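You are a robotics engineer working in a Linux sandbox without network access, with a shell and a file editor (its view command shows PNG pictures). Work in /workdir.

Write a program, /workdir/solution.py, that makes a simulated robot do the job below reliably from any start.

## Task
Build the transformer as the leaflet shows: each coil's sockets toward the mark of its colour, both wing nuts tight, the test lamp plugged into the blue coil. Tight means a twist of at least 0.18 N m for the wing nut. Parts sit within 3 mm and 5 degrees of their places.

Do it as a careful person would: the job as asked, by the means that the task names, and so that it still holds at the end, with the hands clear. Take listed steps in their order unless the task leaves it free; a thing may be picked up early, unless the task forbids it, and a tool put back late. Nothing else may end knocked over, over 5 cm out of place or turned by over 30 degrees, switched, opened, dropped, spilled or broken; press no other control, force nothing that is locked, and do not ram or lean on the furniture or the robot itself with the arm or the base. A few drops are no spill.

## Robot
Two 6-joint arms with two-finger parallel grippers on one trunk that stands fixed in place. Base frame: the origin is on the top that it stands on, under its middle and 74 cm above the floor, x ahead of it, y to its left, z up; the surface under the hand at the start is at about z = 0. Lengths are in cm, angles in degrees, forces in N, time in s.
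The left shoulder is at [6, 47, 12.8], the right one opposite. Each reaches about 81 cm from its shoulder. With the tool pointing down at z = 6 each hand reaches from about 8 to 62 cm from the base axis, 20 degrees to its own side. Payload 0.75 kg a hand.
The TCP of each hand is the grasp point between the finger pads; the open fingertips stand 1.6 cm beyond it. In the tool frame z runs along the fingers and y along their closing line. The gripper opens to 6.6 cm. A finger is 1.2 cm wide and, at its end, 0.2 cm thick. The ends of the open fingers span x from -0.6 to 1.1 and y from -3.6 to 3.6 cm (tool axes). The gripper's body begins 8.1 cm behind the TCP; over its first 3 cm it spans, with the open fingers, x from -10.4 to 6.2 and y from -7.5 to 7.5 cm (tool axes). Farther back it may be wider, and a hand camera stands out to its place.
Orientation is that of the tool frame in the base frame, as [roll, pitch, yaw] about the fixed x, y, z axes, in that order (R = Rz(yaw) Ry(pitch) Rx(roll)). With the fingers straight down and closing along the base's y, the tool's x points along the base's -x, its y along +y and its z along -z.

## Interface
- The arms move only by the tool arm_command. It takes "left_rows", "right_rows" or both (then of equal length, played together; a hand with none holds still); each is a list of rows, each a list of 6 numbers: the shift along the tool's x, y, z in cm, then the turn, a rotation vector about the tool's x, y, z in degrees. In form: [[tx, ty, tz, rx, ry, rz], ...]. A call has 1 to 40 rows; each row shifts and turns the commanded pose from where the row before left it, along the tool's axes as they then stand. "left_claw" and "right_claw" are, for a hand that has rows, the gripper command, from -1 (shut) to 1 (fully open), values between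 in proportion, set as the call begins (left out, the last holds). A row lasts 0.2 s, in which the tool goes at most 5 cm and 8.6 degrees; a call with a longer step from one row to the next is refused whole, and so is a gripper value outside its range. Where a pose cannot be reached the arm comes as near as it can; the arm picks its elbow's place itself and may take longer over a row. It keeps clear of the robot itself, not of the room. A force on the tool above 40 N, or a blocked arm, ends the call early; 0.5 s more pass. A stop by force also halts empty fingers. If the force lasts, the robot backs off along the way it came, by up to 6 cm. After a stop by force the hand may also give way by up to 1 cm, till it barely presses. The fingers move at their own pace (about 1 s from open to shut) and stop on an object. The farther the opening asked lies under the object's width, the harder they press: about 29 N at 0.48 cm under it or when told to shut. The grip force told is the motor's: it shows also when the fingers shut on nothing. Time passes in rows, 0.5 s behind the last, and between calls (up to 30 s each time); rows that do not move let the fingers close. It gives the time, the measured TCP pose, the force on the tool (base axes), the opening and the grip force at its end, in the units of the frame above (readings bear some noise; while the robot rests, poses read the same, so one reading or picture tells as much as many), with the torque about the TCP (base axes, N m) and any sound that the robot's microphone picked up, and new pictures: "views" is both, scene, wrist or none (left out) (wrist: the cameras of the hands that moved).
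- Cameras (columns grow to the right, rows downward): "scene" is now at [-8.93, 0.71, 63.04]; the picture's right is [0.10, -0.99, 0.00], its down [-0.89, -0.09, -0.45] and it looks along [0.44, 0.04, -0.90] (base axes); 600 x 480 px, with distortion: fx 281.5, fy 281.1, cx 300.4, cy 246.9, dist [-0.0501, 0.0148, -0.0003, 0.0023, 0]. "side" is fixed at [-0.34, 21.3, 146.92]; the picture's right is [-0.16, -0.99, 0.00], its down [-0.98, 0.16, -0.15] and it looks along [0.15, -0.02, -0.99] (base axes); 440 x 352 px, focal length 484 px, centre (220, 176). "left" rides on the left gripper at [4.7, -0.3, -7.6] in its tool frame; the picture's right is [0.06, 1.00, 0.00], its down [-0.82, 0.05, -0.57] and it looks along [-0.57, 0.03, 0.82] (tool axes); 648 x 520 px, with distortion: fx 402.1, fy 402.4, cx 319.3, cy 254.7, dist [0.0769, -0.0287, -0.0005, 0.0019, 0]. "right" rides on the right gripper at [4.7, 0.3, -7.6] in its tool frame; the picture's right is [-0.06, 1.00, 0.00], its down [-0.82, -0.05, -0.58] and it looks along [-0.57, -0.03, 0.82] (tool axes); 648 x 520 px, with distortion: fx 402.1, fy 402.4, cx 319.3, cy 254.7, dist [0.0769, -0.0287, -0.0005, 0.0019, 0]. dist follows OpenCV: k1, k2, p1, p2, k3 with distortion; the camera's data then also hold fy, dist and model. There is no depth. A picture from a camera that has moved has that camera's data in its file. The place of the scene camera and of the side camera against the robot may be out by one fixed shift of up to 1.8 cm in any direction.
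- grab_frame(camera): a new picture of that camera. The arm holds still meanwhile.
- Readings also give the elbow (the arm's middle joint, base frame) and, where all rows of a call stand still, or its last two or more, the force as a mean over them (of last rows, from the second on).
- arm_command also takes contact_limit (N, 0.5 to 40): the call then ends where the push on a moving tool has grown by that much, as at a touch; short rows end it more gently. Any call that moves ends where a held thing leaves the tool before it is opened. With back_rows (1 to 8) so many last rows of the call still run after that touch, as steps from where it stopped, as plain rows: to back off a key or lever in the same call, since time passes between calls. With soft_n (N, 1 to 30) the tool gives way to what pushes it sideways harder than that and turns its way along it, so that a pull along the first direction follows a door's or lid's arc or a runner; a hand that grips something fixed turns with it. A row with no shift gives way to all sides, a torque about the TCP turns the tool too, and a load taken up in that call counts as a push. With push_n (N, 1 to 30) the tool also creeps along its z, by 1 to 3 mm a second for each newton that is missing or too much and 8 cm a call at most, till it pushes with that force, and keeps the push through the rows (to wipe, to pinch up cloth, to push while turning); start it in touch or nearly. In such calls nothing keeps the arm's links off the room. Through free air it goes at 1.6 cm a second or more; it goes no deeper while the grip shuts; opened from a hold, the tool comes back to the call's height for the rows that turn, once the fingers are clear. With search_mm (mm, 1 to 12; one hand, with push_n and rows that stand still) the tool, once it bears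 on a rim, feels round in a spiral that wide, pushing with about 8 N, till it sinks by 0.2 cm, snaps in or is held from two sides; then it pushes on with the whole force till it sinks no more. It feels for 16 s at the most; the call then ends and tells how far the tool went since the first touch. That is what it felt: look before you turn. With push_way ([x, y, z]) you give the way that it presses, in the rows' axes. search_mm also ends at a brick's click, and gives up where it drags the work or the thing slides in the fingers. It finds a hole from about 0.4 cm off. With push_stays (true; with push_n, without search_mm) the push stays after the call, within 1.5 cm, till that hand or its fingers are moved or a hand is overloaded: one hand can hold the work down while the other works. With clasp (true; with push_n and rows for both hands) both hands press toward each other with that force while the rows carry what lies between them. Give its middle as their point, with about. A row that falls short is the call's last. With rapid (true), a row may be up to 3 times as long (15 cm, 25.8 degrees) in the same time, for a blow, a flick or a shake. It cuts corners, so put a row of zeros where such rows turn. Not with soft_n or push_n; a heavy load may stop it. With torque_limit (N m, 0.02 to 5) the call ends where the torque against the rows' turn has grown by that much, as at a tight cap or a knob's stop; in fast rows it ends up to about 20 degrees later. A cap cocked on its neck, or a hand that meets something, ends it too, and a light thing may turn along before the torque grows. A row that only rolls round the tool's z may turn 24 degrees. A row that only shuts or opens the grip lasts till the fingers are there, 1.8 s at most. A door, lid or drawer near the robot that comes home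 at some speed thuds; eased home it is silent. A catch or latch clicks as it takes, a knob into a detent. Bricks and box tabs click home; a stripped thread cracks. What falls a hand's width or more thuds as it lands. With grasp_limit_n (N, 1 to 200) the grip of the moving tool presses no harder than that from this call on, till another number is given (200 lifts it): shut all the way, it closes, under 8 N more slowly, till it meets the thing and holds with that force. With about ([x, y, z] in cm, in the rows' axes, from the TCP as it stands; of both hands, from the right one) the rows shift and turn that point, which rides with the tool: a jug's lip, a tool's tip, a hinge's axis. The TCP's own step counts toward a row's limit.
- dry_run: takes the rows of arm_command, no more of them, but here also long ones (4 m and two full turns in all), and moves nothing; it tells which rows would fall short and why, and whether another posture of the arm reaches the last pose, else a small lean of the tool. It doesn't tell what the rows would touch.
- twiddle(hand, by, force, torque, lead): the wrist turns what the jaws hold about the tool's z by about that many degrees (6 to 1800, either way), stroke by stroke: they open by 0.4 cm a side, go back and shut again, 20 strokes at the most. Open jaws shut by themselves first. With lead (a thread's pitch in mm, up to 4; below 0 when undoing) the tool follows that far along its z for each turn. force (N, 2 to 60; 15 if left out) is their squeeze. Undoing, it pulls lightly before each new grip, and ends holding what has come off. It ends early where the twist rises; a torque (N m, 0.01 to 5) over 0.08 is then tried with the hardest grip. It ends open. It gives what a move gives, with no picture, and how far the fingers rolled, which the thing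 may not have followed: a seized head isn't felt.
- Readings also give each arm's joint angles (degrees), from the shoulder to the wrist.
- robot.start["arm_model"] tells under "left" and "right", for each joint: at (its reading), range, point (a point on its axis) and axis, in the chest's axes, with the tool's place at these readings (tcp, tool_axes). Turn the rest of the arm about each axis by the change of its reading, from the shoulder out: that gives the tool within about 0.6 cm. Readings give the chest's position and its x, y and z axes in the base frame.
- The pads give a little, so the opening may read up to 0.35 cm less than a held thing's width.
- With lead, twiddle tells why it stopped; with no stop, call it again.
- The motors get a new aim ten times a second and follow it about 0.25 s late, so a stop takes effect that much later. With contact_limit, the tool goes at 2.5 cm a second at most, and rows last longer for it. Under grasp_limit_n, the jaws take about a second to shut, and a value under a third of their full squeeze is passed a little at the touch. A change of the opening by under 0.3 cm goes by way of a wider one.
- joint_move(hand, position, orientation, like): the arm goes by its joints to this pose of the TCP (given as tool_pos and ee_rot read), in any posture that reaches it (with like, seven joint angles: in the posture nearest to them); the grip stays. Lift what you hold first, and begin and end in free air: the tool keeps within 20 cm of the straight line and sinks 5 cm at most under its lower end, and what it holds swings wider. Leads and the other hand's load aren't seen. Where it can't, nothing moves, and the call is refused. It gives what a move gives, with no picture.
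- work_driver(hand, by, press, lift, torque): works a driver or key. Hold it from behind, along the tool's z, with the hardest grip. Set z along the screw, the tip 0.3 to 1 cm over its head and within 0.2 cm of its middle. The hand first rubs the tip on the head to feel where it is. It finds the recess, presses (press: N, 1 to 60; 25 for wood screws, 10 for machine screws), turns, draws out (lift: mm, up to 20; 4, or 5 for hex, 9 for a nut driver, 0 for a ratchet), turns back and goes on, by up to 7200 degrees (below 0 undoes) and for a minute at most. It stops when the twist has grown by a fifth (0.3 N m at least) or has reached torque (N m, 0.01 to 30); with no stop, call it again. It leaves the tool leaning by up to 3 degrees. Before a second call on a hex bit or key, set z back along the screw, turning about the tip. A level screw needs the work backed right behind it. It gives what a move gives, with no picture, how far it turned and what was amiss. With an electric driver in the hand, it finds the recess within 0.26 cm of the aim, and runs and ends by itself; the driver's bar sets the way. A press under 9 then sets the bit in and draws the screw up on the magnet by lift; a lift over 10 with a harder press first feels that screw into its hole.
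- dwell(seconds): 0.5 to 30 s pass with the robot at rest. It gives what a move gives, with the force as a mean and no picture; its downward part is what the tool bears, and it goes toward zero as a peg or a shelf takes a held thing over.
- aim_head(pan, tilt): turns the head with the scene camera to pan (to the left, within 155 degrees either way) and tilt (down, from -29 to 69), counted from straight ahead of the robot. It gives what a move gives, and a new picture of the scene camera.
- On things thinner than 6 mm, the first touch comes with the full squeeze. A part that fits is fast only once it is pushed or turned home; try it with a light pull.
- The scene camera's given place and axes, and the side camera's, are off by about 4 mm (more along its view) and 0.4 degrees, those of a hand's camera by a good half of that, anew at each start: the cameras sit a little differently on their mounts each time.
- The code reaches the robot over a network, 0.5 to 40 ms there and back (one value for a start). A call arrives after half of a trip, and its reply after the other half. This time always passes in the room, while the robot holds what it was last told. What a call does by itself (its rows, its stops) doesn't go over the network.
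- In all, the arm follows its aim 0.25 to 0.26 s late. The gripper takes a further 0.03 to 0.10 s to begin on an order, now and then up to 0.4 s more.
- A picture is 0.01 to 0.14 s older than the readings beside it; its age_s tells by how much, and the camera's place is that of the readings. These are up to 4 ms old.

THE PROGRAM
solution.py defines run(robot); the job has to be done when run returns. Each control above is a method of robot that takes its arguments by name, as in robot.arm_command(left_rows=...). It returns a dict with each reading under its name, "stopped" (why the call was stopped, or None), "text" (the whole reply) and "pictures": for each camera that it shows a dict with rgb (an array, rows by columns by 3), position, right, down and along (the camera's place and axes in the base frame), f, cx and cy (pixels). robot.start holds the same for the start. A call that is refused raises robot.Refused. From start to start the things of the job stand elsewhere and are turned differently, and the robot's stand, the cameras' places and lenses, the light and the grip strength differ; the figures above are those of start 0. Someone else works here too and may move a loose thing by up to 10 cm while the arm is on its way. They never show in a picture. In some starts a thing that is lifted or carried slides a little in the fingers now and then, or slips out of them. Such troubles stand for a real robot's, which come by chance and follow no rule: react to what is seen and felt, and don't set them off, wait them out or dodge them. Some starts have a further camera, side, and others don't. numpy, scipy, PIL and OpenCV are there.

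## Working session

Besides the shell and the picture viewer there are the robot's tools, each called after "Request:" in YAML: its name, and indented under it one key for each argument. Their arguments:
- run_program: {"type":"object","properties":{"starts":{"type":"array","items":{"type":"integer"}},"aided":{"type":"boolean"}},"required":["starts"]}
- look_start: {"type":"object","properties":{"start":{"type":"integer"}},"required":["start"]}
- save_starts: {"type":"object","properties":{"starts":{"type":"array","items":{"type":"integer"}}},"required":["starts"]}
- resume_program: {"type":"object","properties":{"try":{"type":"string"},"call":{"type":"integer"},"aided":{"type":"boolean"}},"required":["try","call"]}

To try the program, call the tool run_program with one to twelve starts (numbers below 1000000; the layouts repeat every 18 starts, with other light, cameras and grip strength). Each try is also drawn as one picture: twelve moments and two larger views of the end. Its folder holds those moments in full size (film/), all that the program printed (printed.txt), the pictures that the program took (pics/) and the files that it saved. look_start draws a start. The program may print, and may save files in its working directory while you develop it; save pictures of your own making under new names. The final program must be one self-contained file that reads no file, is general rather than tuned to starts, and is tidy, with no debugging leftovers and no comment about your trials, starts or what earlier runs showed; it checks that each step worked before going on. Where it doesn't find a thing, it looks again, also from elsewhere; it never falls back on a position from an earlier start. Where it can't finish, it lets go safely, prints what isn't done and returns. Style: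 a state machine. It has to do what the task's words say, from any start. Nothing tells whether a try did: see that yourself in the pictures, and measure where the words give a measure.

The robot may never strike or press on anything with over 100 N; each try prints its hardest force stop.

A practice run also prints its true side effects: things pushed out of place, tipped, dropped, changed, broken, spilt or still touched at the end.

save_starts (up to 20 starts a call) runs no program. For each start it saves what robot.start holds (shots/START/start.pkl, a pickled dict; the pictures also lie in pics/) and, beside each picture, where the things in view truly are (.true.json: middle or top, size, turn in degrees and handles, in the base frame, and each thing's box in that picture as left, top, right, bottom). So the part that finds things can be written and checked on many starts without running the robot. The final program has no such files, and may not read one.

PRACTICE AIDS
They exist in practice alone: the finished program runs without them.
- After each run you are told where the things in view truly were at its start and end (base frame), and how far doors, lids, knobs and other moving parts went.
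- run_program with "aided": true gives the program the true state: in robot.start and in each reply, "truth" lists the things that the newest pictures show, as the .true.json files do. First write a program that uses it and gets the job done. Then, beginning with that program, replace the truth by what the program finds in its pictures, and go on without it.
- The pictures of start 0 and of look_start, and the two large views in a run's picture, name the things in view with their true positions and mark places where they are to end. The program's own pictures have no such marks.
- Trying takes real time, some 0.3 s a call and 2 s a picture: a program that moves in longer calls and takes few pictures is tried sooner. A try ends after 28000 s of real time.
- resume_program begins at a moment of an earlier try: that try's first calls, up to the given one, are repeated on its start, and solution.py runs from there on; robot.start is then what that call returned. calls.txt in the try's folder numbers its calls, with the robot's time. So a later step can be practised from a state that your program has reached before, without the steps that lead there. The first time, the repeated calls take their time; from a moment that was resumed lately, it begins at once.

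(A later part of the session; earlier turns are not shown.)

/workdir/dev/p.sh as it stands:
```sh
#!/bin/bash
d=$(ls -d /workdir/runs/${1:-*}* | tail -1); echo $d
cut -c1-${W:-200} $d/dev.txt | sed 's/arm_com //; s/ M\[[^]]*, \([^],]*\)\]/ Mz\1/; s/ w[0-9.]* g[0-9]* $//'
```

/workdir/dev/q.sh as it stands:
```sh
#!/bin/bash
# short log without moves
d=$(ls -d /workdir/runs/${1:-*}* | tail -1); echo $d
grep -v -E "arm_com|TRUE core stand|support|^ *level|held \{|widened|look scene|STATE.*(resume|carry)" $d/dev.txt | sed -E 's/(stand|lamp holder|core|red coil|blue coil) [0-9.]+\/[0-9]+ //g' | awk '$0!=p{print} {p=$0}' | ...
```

Request:
run_program:
  starts: [12,13,14,15,16,17,18,37]
  aided: true

```text
start 12: the program ran to its end; ended at 868 s after 587 calls; force stops 0; side effects: none; picture: runs/029_start12/film.png
truly, at the start (base frame, cm): iron core middle [35.6, 19.5, 4.6], turned -90.0 degrees; red coil middle [24.5, 22.8, 3.1], turned -82.0 degrees; blue coil middle [24.8, 14.1, 3.1], turned -96.0 degrees; iron yoke middle [38.4, -27.5, 2.0], turned -4.0 degrees; clamp bar middle [29.8, -22.5, 2.2], turned -90.0 degrees; wing nut middle [20.9, -16.0, 2.0], turned -160.0 degrees; wing nut middle [23.3, -21.2, 2.0], turned -160.0 degrees; test lamp middle [22.1, -27.5, 3.8], turned -90.0 degrees; core stand middle [25.3, -2.0, 7.2], turned -90.0 degrees; grey work board middle [30.6, -2.0, 1.3], turned -90.0 degrees; knurled nut middle [21.9, -44.5, 1.7], turned 180.0 degrees; red banana plug middle [22.0, 36.0, 0.6], turned 94.0 degrees; red patch lead middle [37.0, 38.0, 0.2]; red banana plug middle [22.0, 40.0, 0.6], turned 117.0 degrees; transformer leaflet middle [60.6, 36.5, 13.3], turned -90.0 degrees; yellow banana plug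 middle [22.0, 42.4, 0.6], turned -95.0 degrees
truly, at the end (base frame, cm): iron core middle [26.6, -2.2, 6.4], turned 90.0 degrees; red coil middle [25.2, 1.5, 6.9], turned -89.0 degrees; blue coil middle [25.4, -5.9, 6.9], turned -90.0 degrees; iron yoke middle [26.6, -2.1, 10.4], turned 90.0 degrees; clamp bar middle [26.6, -2.2, 11.8], turned -90.0 degrees; wing nut middle [26.6, 5.7, 13.2], turned -164.0 degrees; wing nut middle [26.6, -9.9, 13.2], turned 69.0 degrees; test lamp middle [22.5, -5.9, 7.7], turned 90.0 degrees; red banana plug middle [22.0, 36.0, 0.6], turned 94.0 degrees; knurled nut middle [21.9, -44.5, 1.7], turned 180.0 degrees; red patch lead middle [37.0, 38.0, 0.2]; red banana plug middle [22.0, 40.0, 0.6], turned 117.0 degrees; yellow banana plug middle [22.0, 42.4, 0.6], turned -95.0 degrees; yellow patch lead middle [37.0, 44.4, 0.2]; yellow banana plug middle [22.0, 46.4, 0.6], turned 91.0 degrees; black banana plug middle [22.0, 48.8, 0.6], turned 112.0 degrees
Trouble at the second nut: the second nut isn't where it was.
The transformer is built.

start 13: the program ran to its end; ended at 779 s after 500 calls; force stops 0; side effects: none; picture: runs/029_start13/film.png
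truly, at the start (base frame, cm): iron core middle [35.6, 19.5, 4.6], turned -90.0 degrees; red coil middle [24.5, 22.8, 3.1], turned -82.0 degrees; blue coil middle [24.8, 14.1, 3.1], turned -96.0 degrees; iron yoke middle [38.4, -27.5, 2.0], turned -4.0 degrees; clamp bar middle [29.8, -22.5, 2.2], turned -90.0 degrees; wing nut middle [20.9, -16.0, 2.0], turned -160.0 degrees; wing nut middle [23.3, -21.2, 2.0], turned -160.0 degrees; test lamp middle [22.1, -27.5, 3.8], turned -90.0 degrees; core stand middle [25.3, -2.0, 7.2], turned -90.0 degrees; grey work board middle [30.6, -2.0, 1.3], turned -90.0 degrees; knurled nut middle [21.9, -44.5, 1.7], turned 180.0 degrees; red banana plug middle [22.0, 36.0, 0.6], turned 94.0 degrees; air duct middle [52.3, -45.0, 1.7], turned 0.0 degrees; red patch lead middle [37.0, 38.0, 0.2]; repair board middle [40.1, -50.5, 0.5], turned 0.0 degrees; red banana plug middle [22.0, 40.0, 0.6], turned 117.0 degrees
truly, at the end (base frame, cm): iron core middle [26.6, -2.0, 6.4], turned 90.0 degrees; red coil middle [25.3, 1.6, 6.9], turned -89.0 degrees; blue coil middle [25.4, -5.7, 6.9], turned -91.0 degrees; iron yoke middle [26.6, -2.0, 10.4], turned 90.0 degrees; clamp bar middle [26.6, -2.1, 11.8], turned -90.0 degrees; wing nut middle [26.6, 5.8, 13.2], turned -167.0 degrees; wing nut middle [26.6, -9.8, 13.2], turned 104.0 degrees; test lamp middle [22.5, -5.7, 7.7], turned 90.0 degrees; red banana plug middle [22.0, 36.0, 0.6], turned 94.0 degrees; knurled nut middle [21.9, -44.5, 1.7], turned 180.0 degrees; red patch lead middle [37.0, 38.0, 0.2]; red banana plug middle [22.0, 40.0, 0.6], turned 117.0 degrees; yellow banana plug middle [22.0, 42.4, 0.6], turned -95.0 degrees; yellow patch lead middle [37.0, 44.4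, 0.2]; yellow banana plug middle [22.0, 46.4, 0.6], turned 91.0 degrees; repair board middle [40.1, -50.5, 0.5], turned 0.0 degrees
Trouble at the first nut: the first nut isn't where it was.
The transformer is built.

start 14: the program ran to its end; ended at 737 s after 492 calls; force stops 0; side effects: none; picture: runs/029_start14/film.png
truly, at the start (base frame, cm): iron core middle [35.6, 19.5, 4.6], turned -90.0 degrees; red coil middle [24.5, 22.8, 3.1], turned -82.0 degrees; blue coil middle [24.8, 14.1, 3.1], turned -96.0 degrees; iron yoke middle [38.4, -27.5, 2.0], turned -4.0 degrees; clamp bar middle [29.8, -22.5, 2.2], turned -90.0 degrees; wing nut middle [20.9, -16.0, 2.0], turned -160.0 degrees; wing nut middle [23.3, -21.2, 2.0], turned -160.0 degrees; test lamp middle [22.1, -27.5, 3.8], turned -90.0 degrees; core stand middle [25.3, -2.0, 7.2], turned -90.0 degrees; grey work board middle [30.6, -2.0, 1.3], turned -90.0 degrees; red banana plug middle [22.0, 36.0, 0.6], turned 94.0 degrees; red patch lead middle [37.0, 38.0, 0.2]; red banana plug middle [22.0, 40.0, 0.6], turned 117.0 degrees; yellow banana plug middle [22.0, 42.4, 0.6], turned -95.0 degrees; knurled nut middle [21.9, -44.5, 1.7], turned 180.0 degrees; yellow patch lead middle [37.0, 44.4, 0.2]
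truly, at the end (base frame, cm): iron core middle [26.6, -2.1, 6.4], turned 90.0 degrees; red coil middle [25.3, 1.7, 6.9], turned -89.0 degrees; blue coil middle [25.4, -5.8, 6.9], turned -89.0 degrees; iron yoke middle [26.6, -2.0, 10.4], turned -90.0 degrees; clamp bar middle [26.7, -2.1, 11.8], turned 90.0 degrees; wing nut middle [26.6, 5.8, 13.2], turned -163.0 degrees; wing nut middle [26.6, -9.8, 13.2], turned 103.0 degrees; test lamp middle [22.5, -5.9, 7.7], turned 90.0 degrees; red banana plug middle [22.0, 36.0, 0.6], turned 94.0 degrees; knurled nut middle [21.9, -44.5, 1.7], turned 180.0 degrees; red patch lead middle [37.0, 38.0, 0.2]; red banana plug middle [22.0, 40.0, 0.6], turned 117.0 degrees; yellow banana plug middle [22.0, 42.4, 0.6], turned -95.0 degrees; yellow patch lead middle [37.0, 44.4, 0.2]; yellow banana plug middle [22.0, 46.4, 0.6], turned 91.0 degrees; repair board middle [40.1, -50.5, 0.5], turned 0.0 degrees
The transformer is built.

start 15: the program ran to its end; ended at 752 s after 488 calls; force stops 0; side effects: none; picture: runs/029_start15/film.png
truly, at the start (base frame, cm): iron core middle [35.6, 19.5, 4.6], turned -90.0 degrees; red coil middle [24.5, 22.8, 3.1], turned -82.0 degrees; blue coil middle [24.8, 14.1, 3.1], turned -96.0 degrees; iron yoke middle [38.4, -27.5, 2.0], turned -4.0 degrees; clamp bar middle [29.8, -22.5, 2.2], turned -90.0 degrees; wing nut middle [20.9, -16.0, 2.0], turned -160.0 degrees; wing nut middle [23.3, -21.2, 2.0], turned -160.0 degrees; test lamp middle [22.1, -27.5, 3.8], turned -90.0 degrees; core stand middle [25.3, -2.0, 7.2], turned -90.0 degrees; grey work board middle [30.6, -2.0, 1.3], turned -90.0 degrees; knurled nut middle [21.9, -44.5, 1.7], turned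 180.0 degrees; red banana plug middle [22.0, 36.0, 0.6], turned 94.0 degrees; red patch lead middle [37.0, 38.0, 0.2]; red banana plug middle [22.0, 40.0, 0.6], turned 117.0 degrees; air duct middle [52.3, -45.0, 1.7], turned 0.0 degrees; transformer leaflet middle [60.6, 36.5, 13.3], turned -90.0 degrees
truly, at the end (base frame, cm): iron core middle [26.6, -2.0, 6.4], turned -90.0 degrees; red coil middle [25.3, 1.7, 6.9], turned -90.0 degrees; blue coil middle [25.3, -5.7, 6.9], turned -91.0 degrees; iron yoke middle [26.7, -2.0, 10.4], turned -91.0 degrees; clamp bar middle [26.7, -2.1, 11.8], turned 90.0 degrees; wing nut middle [26.7, 5.8, 13.2], turned -166.0 degrees; wing nut middle [26.6, -9.8, 13.2], turned 104.0 degrees; test lamp middle [22.5, -5.6, 7.7], turned -90.0 degrees; red banana plug middle [22.0, 36.0, 0.6], turned 94.0 degrees; red banana plug middle [22.0, 40.0, 0.6], turned 117.0 degrees; red patch lead middle [37.0, 38.0, 0.2]; knurled nut middle [21.9, -44.5, 1.7], turned 180.0 degrees; yellow banana plug middle [22.0, 42.4, 0.6], turned -95.0 degrees; yellow patch lead middle [37.0, 44.4, 0.2]; yellow banana plug middle [22.0, 46.4, 0.6], turned 91.0 degrees; black banana plug middle [22.0, 48.8, 0.6], turned 112.0 degrees
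Trouble at the red coil: the red coil isn't where it was.
The transformer is built.

start 16: the program ran to its end; ended at 828 s after 538 calls; force stops 0; side effects: none; picture: runs/029_start16/film.png
truly, at the start (base frame, cm): iron core middle [35.6, 19.5, 4.6], turned -90.0 degrees; red coil middle [24.5, 22.8, 3.1], turned -82.0 degrees; blue coil middle [24.8, 14.1, 3.1], turned -96.0 degrees; iron yoke middle [38.4, -27.5, 2.0], turned -4.0 degrees; clamp bar middle [29.8, -22.5, 2.2], turned -90.0 degrees; wing nut middle [20.9, -16.0, 2.0], turned -160.0 degrees; wing nut middle [23.3, -21.2, 2.0], turned -160.0 degrees; test lamp middle [22.1, -27.5, 3.8], turned -90.0 degrees; core stand middle [25.3, -2.0, 7.2], turned -90.0 degrees; grey work board middle [30.6, -2.0, 1.3], turned -90.0 degrees; red banana plug middle [22.0, 36.0, 0.6], turned 94.0 degrees; red patch lead middle [37.0, 38.0, 0.2]; red banana plug middle [22.0, 40.0, 0.6], turned 117.0 degrees; transformer leaflet middle [60.6, 36.5, 13.3], turned -90.0 degrees; knurled nut middle [21.9, -44.5, 1.7], turned 180.0 degrees; yellow banana plug middle [22.0, 42.4, 0.6], turned -95.0 degrees
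truly, at the end (base frame, cm): iron core middle [26.6, -2.0, 6.4], turned 90.0 degrees; red coil middle [25.3, 1.6, 6.9], turned -89.0 degrees; blue coil middle [25.2, -5.7, 6.9], turned -92.0 degrees; iron yoke middle [26.6, -2.0, 10.4], turned 89.0 degrees; clamp bar middle [26.5, -2.1, 11.8], turned 90.0 degrees; wing nut middle [26.6, 5.8, 13.2], turned -166.0 degrees; wing nut middle [26.6, -9.8, 13.2], turned 106.0 degrees; test lamp middle [22.4, -5.6, 7.7], turned -91.0 degrees; red banana plug middle [22.0, 36.0, 0.6], turned 94.0 degrees; red patch lead middle [37.0, 38.0, 0.2]; knurled nut middle [21.9, -44.5, 1.7], turned 180.0 degrees; red banana plug middle [22.0, 40.0, 0.6], turned 117.0 degrees; yellow banana plug middle [22.0, 42.4, 0.6], turned -95.0 degrees; yellow patch lead middle [37.0, 44.4, 0.2]; yellow banana plug middle [22.0, 46.4, 0.6], turned 91.0 degrees; repair board middle [40.1, -50.5, 0.5], turned 0.0 degrees
Trouble at the blue coil: the left arm was stopped: stopped in row 14 (left hand): the held thing left the tool; the commanded pose is now the measured one.
Trouble at the blue coil: the left arm was stopped: stopped in row 5 (left hand): the force on the tool changed by as much as was asked; the commanded pose now lies on the row's line, as far along as the tool got.
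The transformer is built.

start 17: the program ran to its end; ended at 749 s after 510 calls; force stops 0; side effects: none; picture: runs/029_start17/film.png
truly, at the start (base frame, cm): iron core middle [35.6, 19.5, 4.6], turned -90.0 degrees; red coil middle [24.5, 22.8, 3.1], turned -82.0 degrees; blue coil middle [24.8, 14.1, 3.1], turned -96.0 degrees; iron yoke middle [38.4, -27.5, 2.0], turned -4.0 degrees; clamp bar middle [29.8, -22.5, 2.2], turned -90.0 degrees; wing nut middle [20.9, -16.0, 2.0], turned -160.0 degrees; wing nut middle [23.3, -21.2, 2.0], turned -160.0 degrees; test lamp middle [22.1, -27.5, 3.8], turned -90.0 degrees; core stand middle [25.3, -2.0, 7.2], turned -90.0 degrees; grey work board middle [30.6, -2.0, 1.3], turned -90.0 degrees; knurled nut middle [21.9, -44.5, 1.7], turned -180.0 degrees; red banana plug middle [22.0, 36.0, 0.6], turned 94.0 degrees; red patch lead middle [37.0, 38.0, 0.2]; air duct middle [52.4, -45.0, 1.7], turned 0.0 degrees; repair board middle [40.1, -50.5, 0.5], turned 0.0 degrees; red banana plug middle [22.0, 40.0, 0.6], turned 117.0 degrees
truly, at the end (base frame, cm): iron core middle [26.7, -2.2, 6.4], turned -90.0 degrees; red coil middle [25.3, 1.5, 6.9], turned -89.0 degrees; blue coil middle [25.3, -5.9, 6.9], turned -91.0 degrees; iron yoke middle [26.7, -2.2, 10.4], turned -90.0 degrees; clamp bar middle [26.6, -2.2, 11.8], turned 90.0 degrees; wing nut middle [26.6, 5.7, 13.2], turned -164.0 degrees; wing nut middle [26.6, -9.9, 13.2], turned 105.0 degrees; test lamp middle [22.5, -5.8, 7.7], turned 90.0 degrees; red banana plug middle [22.0, 36.0, 0.6], turned 94.0 degrees; knurled nut middle [21.9, -44.5, 1.7], turned -180.0 degrees; red patch lead middle [37.0, 38.0, 0.2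]; red banana plug middle [22.0, 40.0, 0.6], turned 117.0 degrees; yellow banana plug middle [22.0, 42.4, 0.6], turned -95.0 degrees; yellow patch lead middle [37.0, 44.4, 0.2]; yellow banana plug middle [22.0, 46.4, 0.6], turned 91.0 degrees; repair board middle [40.1, -50.5, 0.5], turned 0.0 degrees
The transformer is built.

start 18: the program ran to its end; ended at 992 s after 695 calls; force stops 0; side effects: none; picture: runs/029_start18/film.png
truly, at the start (base frame, cm): iron core middle [30.6, 24.5, 4.6], turned -90.0 degrees; red coil middle [19.5, 27.8, 3.1], turned -82.0 degrees; blue coil middle [19.8, 19.1, 3.1], turned -96.0 degrees; iron yoke middle [33.4, -22.5, 2.0], turned -4.0 degrees; clamp bar middle [24.8, -17.5, 2.2], turned -90.0 degrees; wing nut middle [15.9, -11.0, 2.0], turned -160.0 degrees; wing nut middle [18.3, -16.2, 2.0], turned -160.0 degrees; test lamp middle [17.1, -22.5, 3.8], turned -90.0 degrees; transformer leaflet middle [54.9, 41.2, 13.3], turned -89.0 degrees; grey work board middle [25.6, 3.0, 1.3], turned -90.0 degrees; core stand middle [20.4, 3.0, 7.2], turned -90.0 degrees; red patch lead middle [32.0, 43.0, 0.2]; yellow patch lead middle [32.0, 49.4, 0.2]; red banana plug middle [17.0, 41.0, 0.6], turned 94.0 degrees; air duct middle [47.3, -40.0, 1.7], turned 0.0 degrees; red banana plug middle [17.0, 45.0, 0.6], turned 117.0 degrees
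truly, at the end (base frame, cm): iron core middle [21.7, 3.1, 6.4], turned 90.0 degrees; red coil middle [20.4, 6.7, 6.9], turned -90.0 degrees; blue coil middle [20.4, -0.6, 6.9], turned -91.0 degrees; iron yoke middle [21.7, 3.1, 10.4], turned -91.0 degrees; clamp bar middle [21.6, 3.1, 11.8], turned -91.0 degrees; wing nut middle [21.6, 10.8, 13.2], turned -166.0 degrees; wing nut middle [21.6, -4.8, 13.2], turned 150.0 degrees; test lamp middle [17.5, -0.5, 7.7], turned 90.0 degrees; red banana plug middle [17.0, 41.0, 0.6], turned 94.0 degrees; red banana plug middle [17.0, 45.0, 0.6], turned 117.0 degrees; red patch lead middle [32.0, 43.0, 0.2]; knurled nut middle [16.9, -39.5, 1.7], turned 180.0 degrees; yellow banana plug middle [17.0, 47.4, 0.6], turned -95.0 degrees; yellow patch lead middle [32.0, 49.4, 0.2]; yellow banana plug middle [17.0, 51.4, 0.6], turned 91.0 degrees; repair board middle [35.1, -45.5, 0.5], turned 0.0 degrees
Trouble at the yoke: the yoke isn't where it was.
Trouble at the yoke: the right arm was stopped: stopped in row 8 (right hand): the held thing left the tool; the commanded pose is now the measured one.
Trouble at the yoke: the yoke doesn't go in.
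The transformer is built.

start 37: the program ran to its end; ended at 782 s after 517 calls; force stops 0; side effects: none; picture: runs/029_start37/film.png
truly, at the start (base frame, cm): iron core middle [35.6, 24.5, 4.6], turned -90.0 degrees; red coil middle [24.5, 27.8, 3.1], turned -82.0 degrees; blue coil middle [24.8, 19.1, 3.1], turned -96.0 degrees; iron yoke middle [38.4, -22.5, 2.0], turned -4.0 degrees; clamp bar middle [29.8, -17.5, 2.2], turned -90.0 degrees; wing nut middle [20.9, -11.0, 2.0], turned -160.0 degrees; wing nut middle [23.3, -16.2, 2.0], turned -160.0 degrees; test lamp middle [22.1, -22.5, 3.8], turned -90.0 degrees; core stand middle [25.4, 3.0, 7.2], turned -90.0 degrees; grey work board middle [30.6, 3.0, 1.3], turned -90.0 degrees; red banana plug middle [22.0, 41.0, 0.6], turned 94.0 degrees; red patch lead middle [37.0, 43.0, 0.2]; red banana plug middle [22.0, 45.0, 0.6], turned 117.0 degrees; yellow banana plug middle [22.0, 47.4, 0.6], turned -95.0 degrees; transformer leaflet middle [60.1, 39.9, 13.3], turned -90.0 degrees; knurled nut middle [21.9, -39.5, 1.7], turned 180.0 degrees
truly, at the end (base frame, cm): iron core middle [26.6, 2.9, 6.4], turned 90.0 degrees; red coil middle [25.3, 6.5, 6.9], turned -90.0 degrees; blue coil middle [25.3, -0.8, 6.9], turned -91.0 degrees; iron yoke middle [26.7, 3.0, 10.4], turned -90.0 degrees; clamp bar middle [26.6, 2.8, 11.8], turned 90.0 degrees; wing nut middle [26.6, 10.7, 13.2], turned -164.0 degrees; wing nut middle [26.6, -4.9, 13.2], turned 105.0 degrees; test lamp middle [22.5, -0.8, 7.7], turned 90.0 degrees; red banana plug middle [22.0, 41.0, 0.6], turned 94.0 degrees; red patch lead middle [37.0, 43.0, 0.2]; red banana plug middle [22.0, 45.0, 0.6], turned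 117.0 degrees; knurled nut middle [21.9, -39.5, 1.7], turned 180.0 degrees; yellow banana plug middle [22.0, 47.4, 0.6], turned -95.0 degrees; yellow patch lead middle [37.0, 49.4, 0.2]; yellow banana plug middle [22.0, 51.4, 0.6], turned 91.0 degrees; black banana plug middle [22.0, 53.8, 0.6], turned 112.0 degrees
The transformer is built.
```

```bash
cd /workdir; for s in 12 13 15; do W=170 dev/q.sh 029_start$s | grep -B7 -A9 "^Trouble" | grep -v "TRUE wing nut \[26.6, 5"; echo ------; done
```

```text
== STATE 401 choose first nut
     grasp right (-0.18 0.00 2.19 | 180.0 10.0 180.0) 5.0 board (-7.50 -5.00 0.00 | 0.0 0.0 -135.0)
== STATE 401 pick second nut
  #403 look right second nut 0.84/62
  #405 look right second nut 0.03/63
   TRUE wing nut [24.4, -23.0, 2.0] -138.0 0 [1.0, 3.0]
   TRUE wing nut [26.6, -9.9, 13.2] 68.0 0 [12.2, 14.2]
Trouble at the second nut: the second nut isn't where it was.
   TRUE wing nut [24.4, -23.0, 2.0] -138.0 0 [1.0, 3.0]
   TRUE wing nut [26.6, -9.9, 13.2] 68.0 0 [12.2, 14.2]
== STATE 405 recover second nut
== STATE 408 survey second nut
  #413 look right clamp bar 0.80/67 yoke 0.50/12 lamp 0.72/62 first nut 0.78/67
  #413 look left clamp bar 0.76/70 yoke 0.73/12 lamp 0.71/51 first nut 0.54/64
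   TRUE wing nut [24.4, -23.0, 2.0] -138.0 0 [1.0, 3.0]
   TRUE wing nut [26.6, -9.9, 13.2] 68.0 0 [12.2, 14.2]
     cand second nut right 0.41 (24.42 -23.01 0.99 | -0.0 0.0 130.8) False
------
== STATE 198 confirm clamp bar
== STATE 198 choose clamp bar
     grasp right (0.00 0.00 1.97 | 180.0 0.0 180.0) 5.0 stand (0.00 -7.80 9.40 | 0.0 0.0 45.0)
== STATE 198 pick first nut
  #200 look right first nut 0.09/69
   TRUE wing nut [20.9, -16.0, 2.0] -160.0 0 [1.0, 3.0]
   TRUE wing nut [26.2, -23.1, 2.0] -132.0 0 [1.0, 3.0]
Trouble at the first nut: the first nut isn't where it was.
   TRUE wing nut [20.9, -16.0, 2.0] -160.0 0 [1.0, 3.0]
   TRUE wing nut [26.2, -23.1, 2.0] -132.0 0 [1.0, 3.0]
== STATE 200 recover first nut
== STATE 202 survey first nut
  #207 look right clamp bar 0.86/83 yoke 0.61/16 lamp 0.65/60
  #207 look left clamp bar 0.84/83 yoke 0.53/23 lamp 0.71/51
   TRUE wing nut [20.9, -16.0, 2.0] -160.0 0 [1.0, 3.0]
   TRUE wing nut [29.6, -25.1, 2.0] -118.0 0 [1.0, 3.0]
     cand first nut left 0.27 (30.06 -25.12 0.99 | -0.0 0.0 152.0) False
------
   TRUE iron core [26.6, -2.1, 6.4] -90.0 0 [2.8, 10.0]
== STATE 42 confirm core
== STATE 42 choose core
     grasp left (0.00 0.00 3.82 | 180.0 0.0 90.0) 6.6 core (0.00 3.70 2.00 | 0.0 0.0 0.0)
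== STATE 42 pick red coil
  #44 look left red coil 0.16/140
   TRUE red coil [31.1, 22.8, 3.2] -83.0 0 [1.1, 5.3]
Trouble at the red coil: the red coil isn't where it was.
   TRUE red coil [31.1, 22.8, 3.2] -83.0 0 [1.1, 5.3]
== STATE 44 recover red coil
== STATE 47 survey red coil
  #52 look right clamp bar 0.74/100 yoke 0.78/96 lamp 0.71/64 first nut 0.72/69 second nut 0.67/62
  #52 look left clamp bar 0.83/104 yoke 0.77/96 lamp 0.79/51 first nut 0.62/77 second nut 0.72/74
   TRUE red coil [34.1, 22.8, 3.1] -83.0 0 [1.0, 5.2]
     cand red coil left 0.94 (35.60 22.88 1.01 | -0.0 0.0 6.2) False
== STATE 52 choose red coil
     grasp left (0.00 0.00 3.82 | 180.0 0.0 90.0) 6.6 core (0.00 3.70 2.00 | 0.0 0.0 0.0)
------
```

```bash
cd /workdir; W=190 dev/p.sh 029_start16 | grep -B14 -A22 "force on the tool changed" | grep -v -E "support|TRUE core stand" | sed -E 's/(stand|lamp holder|core|red coil) [0-9.]+\/[0-9]+ //g' | head -70; echo; W=170 dev/q.sh 029_start18 | sed -n '/choose yoke/,/confirm yoke/p' | head -150
```

```text
  #104 look left clamp bar 0.78/104 yoke 0.68/96 lamp 0.72/51 first nut 0.54/74 second nut 0.56/77
   TRUE blue coil [26.2, 7.1, 10.1] -150.0 21 [6.5, 13.8]
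     cand blue coil left 0.40 (26.70 5.43 8.68 | -10.6 -17.7 -55.2) True
     cand blue coil scene 0.48 (26.69 5.41 8.67 | -11.0 -17.6 -55.3) True
== STATE 104 resume blue coil
== STATE 104 choose blue coil
     grasp left (0.00 0.21 3.78 | 180.0 20.0 90.0) 6.6 core (-0.00 3.70 2.00 | 0.0 0.0 -180.0)
== STATE 104 pick blue coil
  #105 200s r p[29.24, -37.02, 23.94] F[4.8, 2.7, 2.0] Mz-0.04
  #106 203s l p[26.88, 6.53, 17.03] F[-3.2, 5.4, -0.9] Mz-0.12
  #107 look left clamp bar 0.82/88 lamp 0.73/35 first nut 0.55/37 second nut 0.58/27 blue coil 0.79/101
  #108 205s l p[26.97, 6.15, 14.99] F[0.8, -0.3, 2.5] Mz-0.12
  #109 look left clamp bar 0.85/85 lamp 0.76/35 first nut 0.49/30 second nut 0.67/23 blue coil 0.75/124
  #110 206s l p[26.97, 6.3, 14.63] F[-4.4, 5.0, -1.7] Mz0.12 w6.60 g0 ["stopped in row 5 (left hand): the force on the tool changed by as much as was asked; the comman
Trouble at the blue coil: the left arm was stopped: stopped in row 5 (left hand): the force on the tool changed by as much as was asked; the commanded pose now lies on the row's line, as far
   TRUE blue coil [26.2, 7.1, 10.1] -150.0 21 [6.5, 13.8]
== STATE 110 recover blue coil
  #111 208s l p[26.88, 6.3, 14.61] F[-3.8, 3.4, -0.3] Mz0.1
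  #112 209s l p[26.8, 5.93, 19.09] F[0.8, -0.3, -3.9] Mz0.12
== STATE 112 survey blue coil
  #113 212s l p[29.01, 23.86, 24.3] F[4.2, -4.1, 2.4] Mz-0.02
  #114 214s r p[29.36, -29.03, 23.61] F[-3.7, -2.2, -2.7] Mz0.0
  #117 look scene blue coil 0.69/147 clamp bar 0.71/104 yoke 0.71/96 lamp 0.85/60 first nut 0.54/76 second nut 0.47/76
  #117 look right blue coil 0.63/36 clamp bar 0.68/100 yoke 0.74/94 lamp 0.62/60 first nut 0.64/59 second nut 0.66/69
  #117 look left blue coil 0.78/175 clamp bar 0.77/104 yoke 0.65/96 lamp 0.74/51 first nut 0.59/74 second nut 0.62/77
   TRUE blue coil [26.2, 7.1, 10.1] -150.0 21 [6.5, 13.8]
== STATE 117 resume blue coil
== STATE 117 choose blue coil
     grasp left (0.00 0.21 3.78 | 180.0 20.0 90.0) 6.6 core (-0.00 3.70 2.00 | 0.0 0.0 -180.0)
== STATE 117 pick blue coil
  #118 216s r p[29.17, -36.93, 23.83] F[4.9, 2.9, 2.0] Mz0.02
  #119 218s l p[26.92, 6.24, 16.54] F[-3.2, 4.4, -0.9] Mz-0.15
  #120 look left clamp bar 0.85/80 lamp 0.70/35 first nut 0.51/31 second nut 0.56/27 blue coil 0.77/119
  #121 220s l p[27.1, 6.21, 14.67] F[0.0, -0.2, 2.6] Mz-0.11
  #122 look left clamp bar 0.86/73 lamp 0.76/32 first nut 0.47/17 second nut 0.68/23 blue coil 0.75/125

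== STATE 138 choose yoke
     grasp right (0.00 0.00 1.97 | 180.0 0.0 -90.0) 3.6 core (0.00 0.00 6.60 | 0.0 0.0 180.0)
== STATE 138 pick yoke
  #141 look right clamp bar 0.89/50 lamp 0.68/65 first nut 0.70/73 second nut 0.75/68 yoke 0.87/67
  #143 look right clamp bar 0.90/27 lamp 0.73/37 first nut 0.68/64 second nut 0.72/67 yoke 0.79/74
  #145 look right clamp bar 0.82/28 lamp 0.79/8 first nut 0.67/7 second nut 0.70/56 yoke 0.71/81
  #150 look right clamp bar 0.83/12 lamp 0.80/8 second nut 0.70/67 | yoke (0.08 0.00 1.80 | 179.3 -0.2 -90.0)
   TRUE iron yoke [32.4, -19.6, 3.9] -8.0 1 [2.8, 4.9]
== STATE 150 place yoke
Trouble at the yoke: the right arm was stopped: stopped in row 8 (right hand): the held thing left the tool; the commanded pose is now the measured one.
   TRUE iron yoke [32.1, -20.9, 2.0] -11.0 90 [1.0, 3.0]
== STATE 151 recover yoke
== STATE 153 survey yoke
  #158 look right clamp bar 0.74/100 lamp 0.73/60 first nut 0.76/69 second nut 0.74/69
  #158 look left clamp bar 0.82/93 lamp 0.73/51 first nut 0.69/66 second nut 0.62/68
   TRUE iron yoke [32.1, -20.9, 2.0] -11.0 90 [1.0, 3.0]
     cand yoke scene 0.13 (24.13 -4.61 5.69 | 90.0 -0.0 -89.4) False
     cand yoke left 0.42 (31.67 -22.28 2.03 | -82.8 90.0 -4.4) False
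     cand yoke scene 0.47 (32.06 -20.35 2.03 | 82.0 90.0 -19.8) False
== STATE 158 choose yoke
     grasp right (-0.74 -0.62 1.00 | 90.0 0.0 130.0) 3.6 board (-6.00 17.50 4.70 | -90.0 -0.0 -90.0)
== STATE 158 pick yoke
  #161 look right clamp bar 0.87/59 yoke 0.77/39
  #163 look right clamp bar 0.81/41 yoke 0.69/39
  #165 look right clamp bar 0.89/6 yoke 0.70/39
  #169 look right clamp bar 0.78/27 | yoke (-0.12 -1.00 0.94 | 89.9 -48.8 180.0)
   TRUE iron yoke [31.9, -21.0, 3.8] -11.0 94 [2.7, 4.9]
== STATE 169 put_down yoke
  #171 look right clamp bar 0.89/40 | yoke (-0.10 -1.01 0.87 | 90.2 -49.6 -180.0)
   TRUE iron yoke [30.6, -14.5, 5.7] -57.0 90 [1.0, 10.4]
== STATE 175 release yoke
  #180 look right yoke 0.92/23
     released (-9.93 17.37 -3.68 | -89.8 -0.2 -90.6)
== STATE 180 choose yoke
     grasp right (0.00 -0.62 1.74 | 180.0 40.0 -90.0) 3.6 core (0.00 0.00 6.60 | 0.0 0.0 180.0)
== STATE 180 pick yoke
  #182 look right clamp bar 0.75/53 yoke 0.74/53
  #184 look right clamp bar 0.77/31 yoke 0.82/62
  #186 look right clamp bar 0.82/19 yoke 0.80/69
  #191 look right clamp bar 0.86/12 | yoke (0.65 -0.00 1.76 | 140.0 -1.0 -90.6)
   TRUE iron yoke [30.5, -14.6, 7.4] 73.0 90 [2.6, 12.1]
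== STATE 191 place yoke
  #193 look right | yoke (0.64 0.00 1.76 | 140.1 -0.9 -90.7)
  #195 look right | yoke (0.65 0.00 1.75 | 140.0 -0.9 -90.6)
     hover (0.09 0.01 0.75 | -0.0 -0.4 -0.2) [0.05 0.06 0.05 0.2  0.29 0.25]
  #205 look right | yoke (0.65 0.01 1.74 | 139.8 -0.9 -90.4)
     end (0.01 0.09 0.49 | 0.1 0.5 -0.0)
     before (-0.02 -0.09 7.09 | 0.1 0.4 -179.8) [0.06 0.07 0.02]
     afar [ 0.83 44.5 ] (-0.02 -0.08 7.09 | 0.1 0.4 -179.8) [0.06 0.07 0.02]
  #207 look left clamp bar 0.80/38 first nut 0.61/48 second nut 0.61/13 | yoke (0.65 0.01 1.73 | 139.8 -0.9 -90.4)
     before (-0.00 -0.10 7.09 | 0.1 0.4 -178.3) [0.06 0.07 0.02]
     afar [ 0.64 71.5 ] (-0.01 -0.12 7.09 | 0.0 0.4 -178.3) [0.05 0.06 0.02]
  #211 look right | yoke (0.65 0.01 1.74 | 139.7 -0.9 -90.3)
     hover (0.10 -0.06 0.90 | -0.5 -0.7 -0.4) [0.07 0.08 0.05 0.19 0.28 0.92]
  #221 look right | yoke (0.66 0.02 1.73 | 139.2 -0.8 -90.2)
     end (0.15 0.22 0.61 | 0.2 0.3 -0.3)
     before (-0.13 -0.23 7.21 | 0.2 0.3 179.7) [0.07 0.08 0.02]
     afar [ 0.82 44.5 ] (-0.14 -0.22 7.21 | 0.2 0.3 179.7) [0.07 0.08 0.02]
  #223 look left clamp bar 0.84/34 first nut 0.63/51 second nut 0.61/13 | yoke (0.66 0.02 1.73 | 139.2 -0.8 -90.2)
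     before (-0.10 -0.24 7.21 | 0.2 0.3 -179.7) [0.07 0.08 0.02]
     afar [ 0.66 71.5 ] (-0.11 -0.25 7.21 | 0.1 0.3 -179.8) [0.07 0.07 0.02]
  #225 look right | yoke (0.66 0.02 1.73 | 139.2 -0.8 -90.2)
     hover (0.01 0.15 0.94 | -0.2 0.3 -0.0) [0.07 0.08 0.03 0.17 0.27 1.07]
  #231 look right | yoke (0.66 0.04 1.73 | 138.3 -0.9 -90.1)
     end (0.23 0.45 0.62 | 0.1 0.0 -0.8)
     before (-0.28 -0.41 7.22 | 0.1 0.0 179.8) [0.08 0.09 0.03]
     afar [ 0.79 44.5 ] (-0.29 -0.39 7.23 | 0.1 0.0 179.8) [0.08 0.09 0.03]
  #233 look left clamp bar 0.82/34 first nut 0.63/52 second nut 0.61/14 | yoke (0.67 0.04 1.72 | 138.3 -0.8 -90.0)
     before (-0.25 -0.41 7.23 | 0.1 0.0 179.8) [0.07 0.08 0.03]
     afar [ 0.68 70.5 ] (-0.24 -0.43 7.22 | 0.1 -0.0 179.9) [0.07 0.08 0.02]
  #237 look right | yoke (0.67 0.05 1.72 | 138.2 -0.9 -90.1)
     hover (-0.11 -0.17 0.81 | -0.8 0.2 0.2) [0.09 0.09 0.05 0.19 0.3  1.16]
  #247 look right | yoke (0.66 0.06 1.74 | 138.6 -1.1 -90.1)
     end (-0.01 -0.04 0.59 | 0.6 -0.3 -0.0)
     before (-0.02 0.04 7.19 | 0.6 -0.3 -179.9) [0.09 0.1  0.03]
     afar [ 0.79 44.5 ] (-0.03 0.05 7.20 | 0.6 -0.3 -180.0) [0.09 0.09 0.03]
  #249 look left clamp bar 0.82/35 first nut 0.63/52 second nut 0.61/12 | yoke (0.66 0.06 1.73 | 138.6 -1.0 -90.0)
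     before (0.02 0.03 7.20 | 0.6 -0.3 179.6) [0.08 0.09 0.03]
     afar [ 0.68 71.5 ] (0.01 0.01 7.18 | 0.7 -0.3 179.3) [0.08 0.08 0.02]
  #254 look right | yoke (0.65 0.05 1.74 | 138.6 -1.0 -90.0)
     hover (-0.19 0.02 0.76 | 0.5 0.3 0.3) [0.09 0.1  0.06 0.2  0.31 1.2 ]
  #264 look right | yoke (0.65 0.06 1.74 | 138.7 -1.0 -90.1)
     end (-0.03 0.17 0.57 | 0.8 0.4 0.1)
     before (0.02 -0.18 7.17 | 0.7 0.4 180.0) [0.09 0.1  0.03]
     afar [ 0.78 44.5 ] (0.01 -0.16 7.19 | 0.7 0.4 179.9) [0.09 0.1  0.03]
  #266 look left clamp bar 0.82/34 first nut 0.66/52 second nut 0.58/11 | yoke (0.65 0.05 1.74 | 138.7 -1.0 -90.0)
     before (0.01 -0.18 7.19 | 0.7 0.4 179.7) [0.09 0.09 0.03]
     afar [ 0.69 71.5 ] (0.00 -0.18 7.18 | 0.7 0.4 179.4) [0.08 0.09 0.02]
  #270 look right | yoke (0.66 0.05 1.73 | 138.7 -0.9 -90.1)
     hover (0.08 0.01 0.91 | 0.6 0.3 0.4) [0.1  0.1  0.06 0.19 0.3  1.28]
  #280 look right | yoke (0.65 0.06 1.73 | 138.9 -1.0 -90.1)
     end (0.15 0.20 0.57 | 0.7 0.8 -0.2)
     before (-0.17 -0.17 7.17 | 0.7 0.8 179.8) [0.09 0.1  0.02]
     afar [ 0.77 44.5 ] (-0.20 -0.16 7.18 | 0.7 0.8 179.7) [0.09 0.09 0.02]
  #282 look left clamp bar 0.83/34 first nut 0.64/52 second nut 0.59/14 | yoke (0.65 0.05 1.73 | 138.9 -0.9 -90.0)
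     before (-0.15 -0.17 7.18 | 0.7 0.8 179.8) [0.08 0.09 0.02]
     afar [ 0.72 71.5 ] (-0.16 -0.18 7.18 | 0.7 0.8 179.7) [0.08 0.08 0.02]
  #285 look right | yoke (0.66 0.05 1.73 | 138.8 -0.9 -90.1)
     hover (-0.07 0.27 0.63 | -0.0 0.6 0.1) [0.09 0.1  0.06 0.19 0.3  1.24]
  #294 look right | yoke (0.66 0.07 1.73 | 137.9 -1.0 -90.1)
     end (-0.04 0.50 0.62 | 0.2 0.3 0.1)
     before (-0.03 -0.51 7.22 | 0.2 0.3 -179.6) [0.08 0.1  0.03]
     afar [ 0.74 44.5 ] (-0.05 -0.48 7.23 | 0.2 0.3 -179.7) [0.08 0.09 0.03]
  #296 look left clamp bar 0.82/33 first nut 0.65/52 second nut 0.51/9 | yoke (0.66 0.06 1.72 | 137.9 -0.9 -90.0)
     before (-0.01 -0.50 7.23 | 0.2 0.2 -179.4) [0.08 0.08 0.03]
     afar [ 0.61 71.5 ] (-0.03 -0.53 7.21 | 0.2 0.2 -179.8) [0.07 0.08 0.02]
  #300 look right | yoke (0.66 0.05 1.73 | 137.8 -0.8 -89.9)
     hover (0.02 -0.25 0.85 | 0.1 -0.4 0.0) [0.1  0.09 0.05 0.18 0.3  1.24]
  #307 look right | yoke (0.66 0.06 1.73 | 137.5 -0.8 -90.0)
     end (0.07 -0.10 0.60 | 0.1 -0.1 0.0)
     before (-0.11 0.11 7.20 | 0.1 -0.1 -179.9) [0.09 0.09 0.02]
     afar [ 0.76 45.  ] (-0.12 0.12 7.21 | 0.1 -0.0 -180.0) [0.09 0.09 0.02]
  #309 look left clamp bar 0.83/35 first nut 0.67/52 second nut 0.58/13 | yoke (0.66 0.05 1.73 | 137.5 -0.7 -90.0)
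     before (-0.08 0.10 7.21 | 0.1 -0.1 179.7) [0.08 0.08 0.02]
     afar [ 0.68 71.5 ] (-0.09 0.10 7.21 | 0.1 -0.1 179.5) [0.08 0.08 0.02]
Trouble at the yoke: the yoke doesn't go in.
   TRUE iron yoke [21.8, 2.9, 11.0] -93.0 180 [10.0, 12.0]
== STATE 309 recover yoke
   TRUE iron yoke [21.7, 2.8, 12.2] -93.0 180 [11.2, 13.2]
== STATE 310 put_down yoke
  #312 look right | yoke (0.61 0.05 1.73 | 138.0 -0.6 -90.5)
   TRUE iron yoke [30.3, 3.1, 5.7] 11.0 89 [1.0, 10.5]
== STATE 315 release yoke
  #320 look right yoke 0.70/38
     released (-8.02 -0.99 -3.63 | -88.9 2.0 45.7)
== STATE 320 choose yoke
     grasp right (0.00 -0.62 1.74 | 180.0 40.0 -90.0) 3.6 core (0.00 0.00 6.60 | 0.0 0.0 180.0)
== STATE 320 pick yoke
  #322 look right yoke 0.60/50
  #324 look right yoke 0.63/66
  #326 look right yoke 0.56/68
  #330 look right | yoke (0.59 -0.00 1.76 | 139.6 0.7 -89.9)
   TRUE iron yoke [30.2, 3.1, 7.6] 30.0 90 [2.9, 12.4]
== STATE 330 place yoke
  #332 look right | yoke (0.61 0.01 1.74 | 139.4 0.6 -89.9)
  #336 look right | yoke (0.62 0.02 1.73 | 139.4 0.4 -89.8)
     hover (0.00 -0.01 0.86 | 0.6 -0.0 -0.0) [0.06 0.06 0.06 0.2  0.3  0.33]
  #345 look right | yoke (0.61 0.03 1.73 | 139.4 0.2 -90.1)
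     end (-0.08 0.00 0.01 | -0.0 -0.0 0.5)
   TRUE iron yoke [21.7, 3.1, 10.4] -91.0 180 [9.4, 11.4]
== STATE 345 release yoke
  #349 look right yoke 0.89/48
     released (0.07 -0.04 -0.03 | 0.2 -0.2 179.6)
== STATE 349 choose yoke
   TRUE iron yoke [21.7, 3.1, 10.4] -91.0 180 [9.4, 11.4]
== STATE 349 confirm yoke
== STATE 349 choose yoke
     grasp right (0.00 -0.23 1.70 | 180.0 10.0 -90.0) 3.6 stand (0.00 0.00 8.60 | 0.0 0.0 0.0)
== STATE 349 pick clamp bar
  #351 look right yoke 0.76/5 second nut 0.77/77 clamp bar 0.86/59
```

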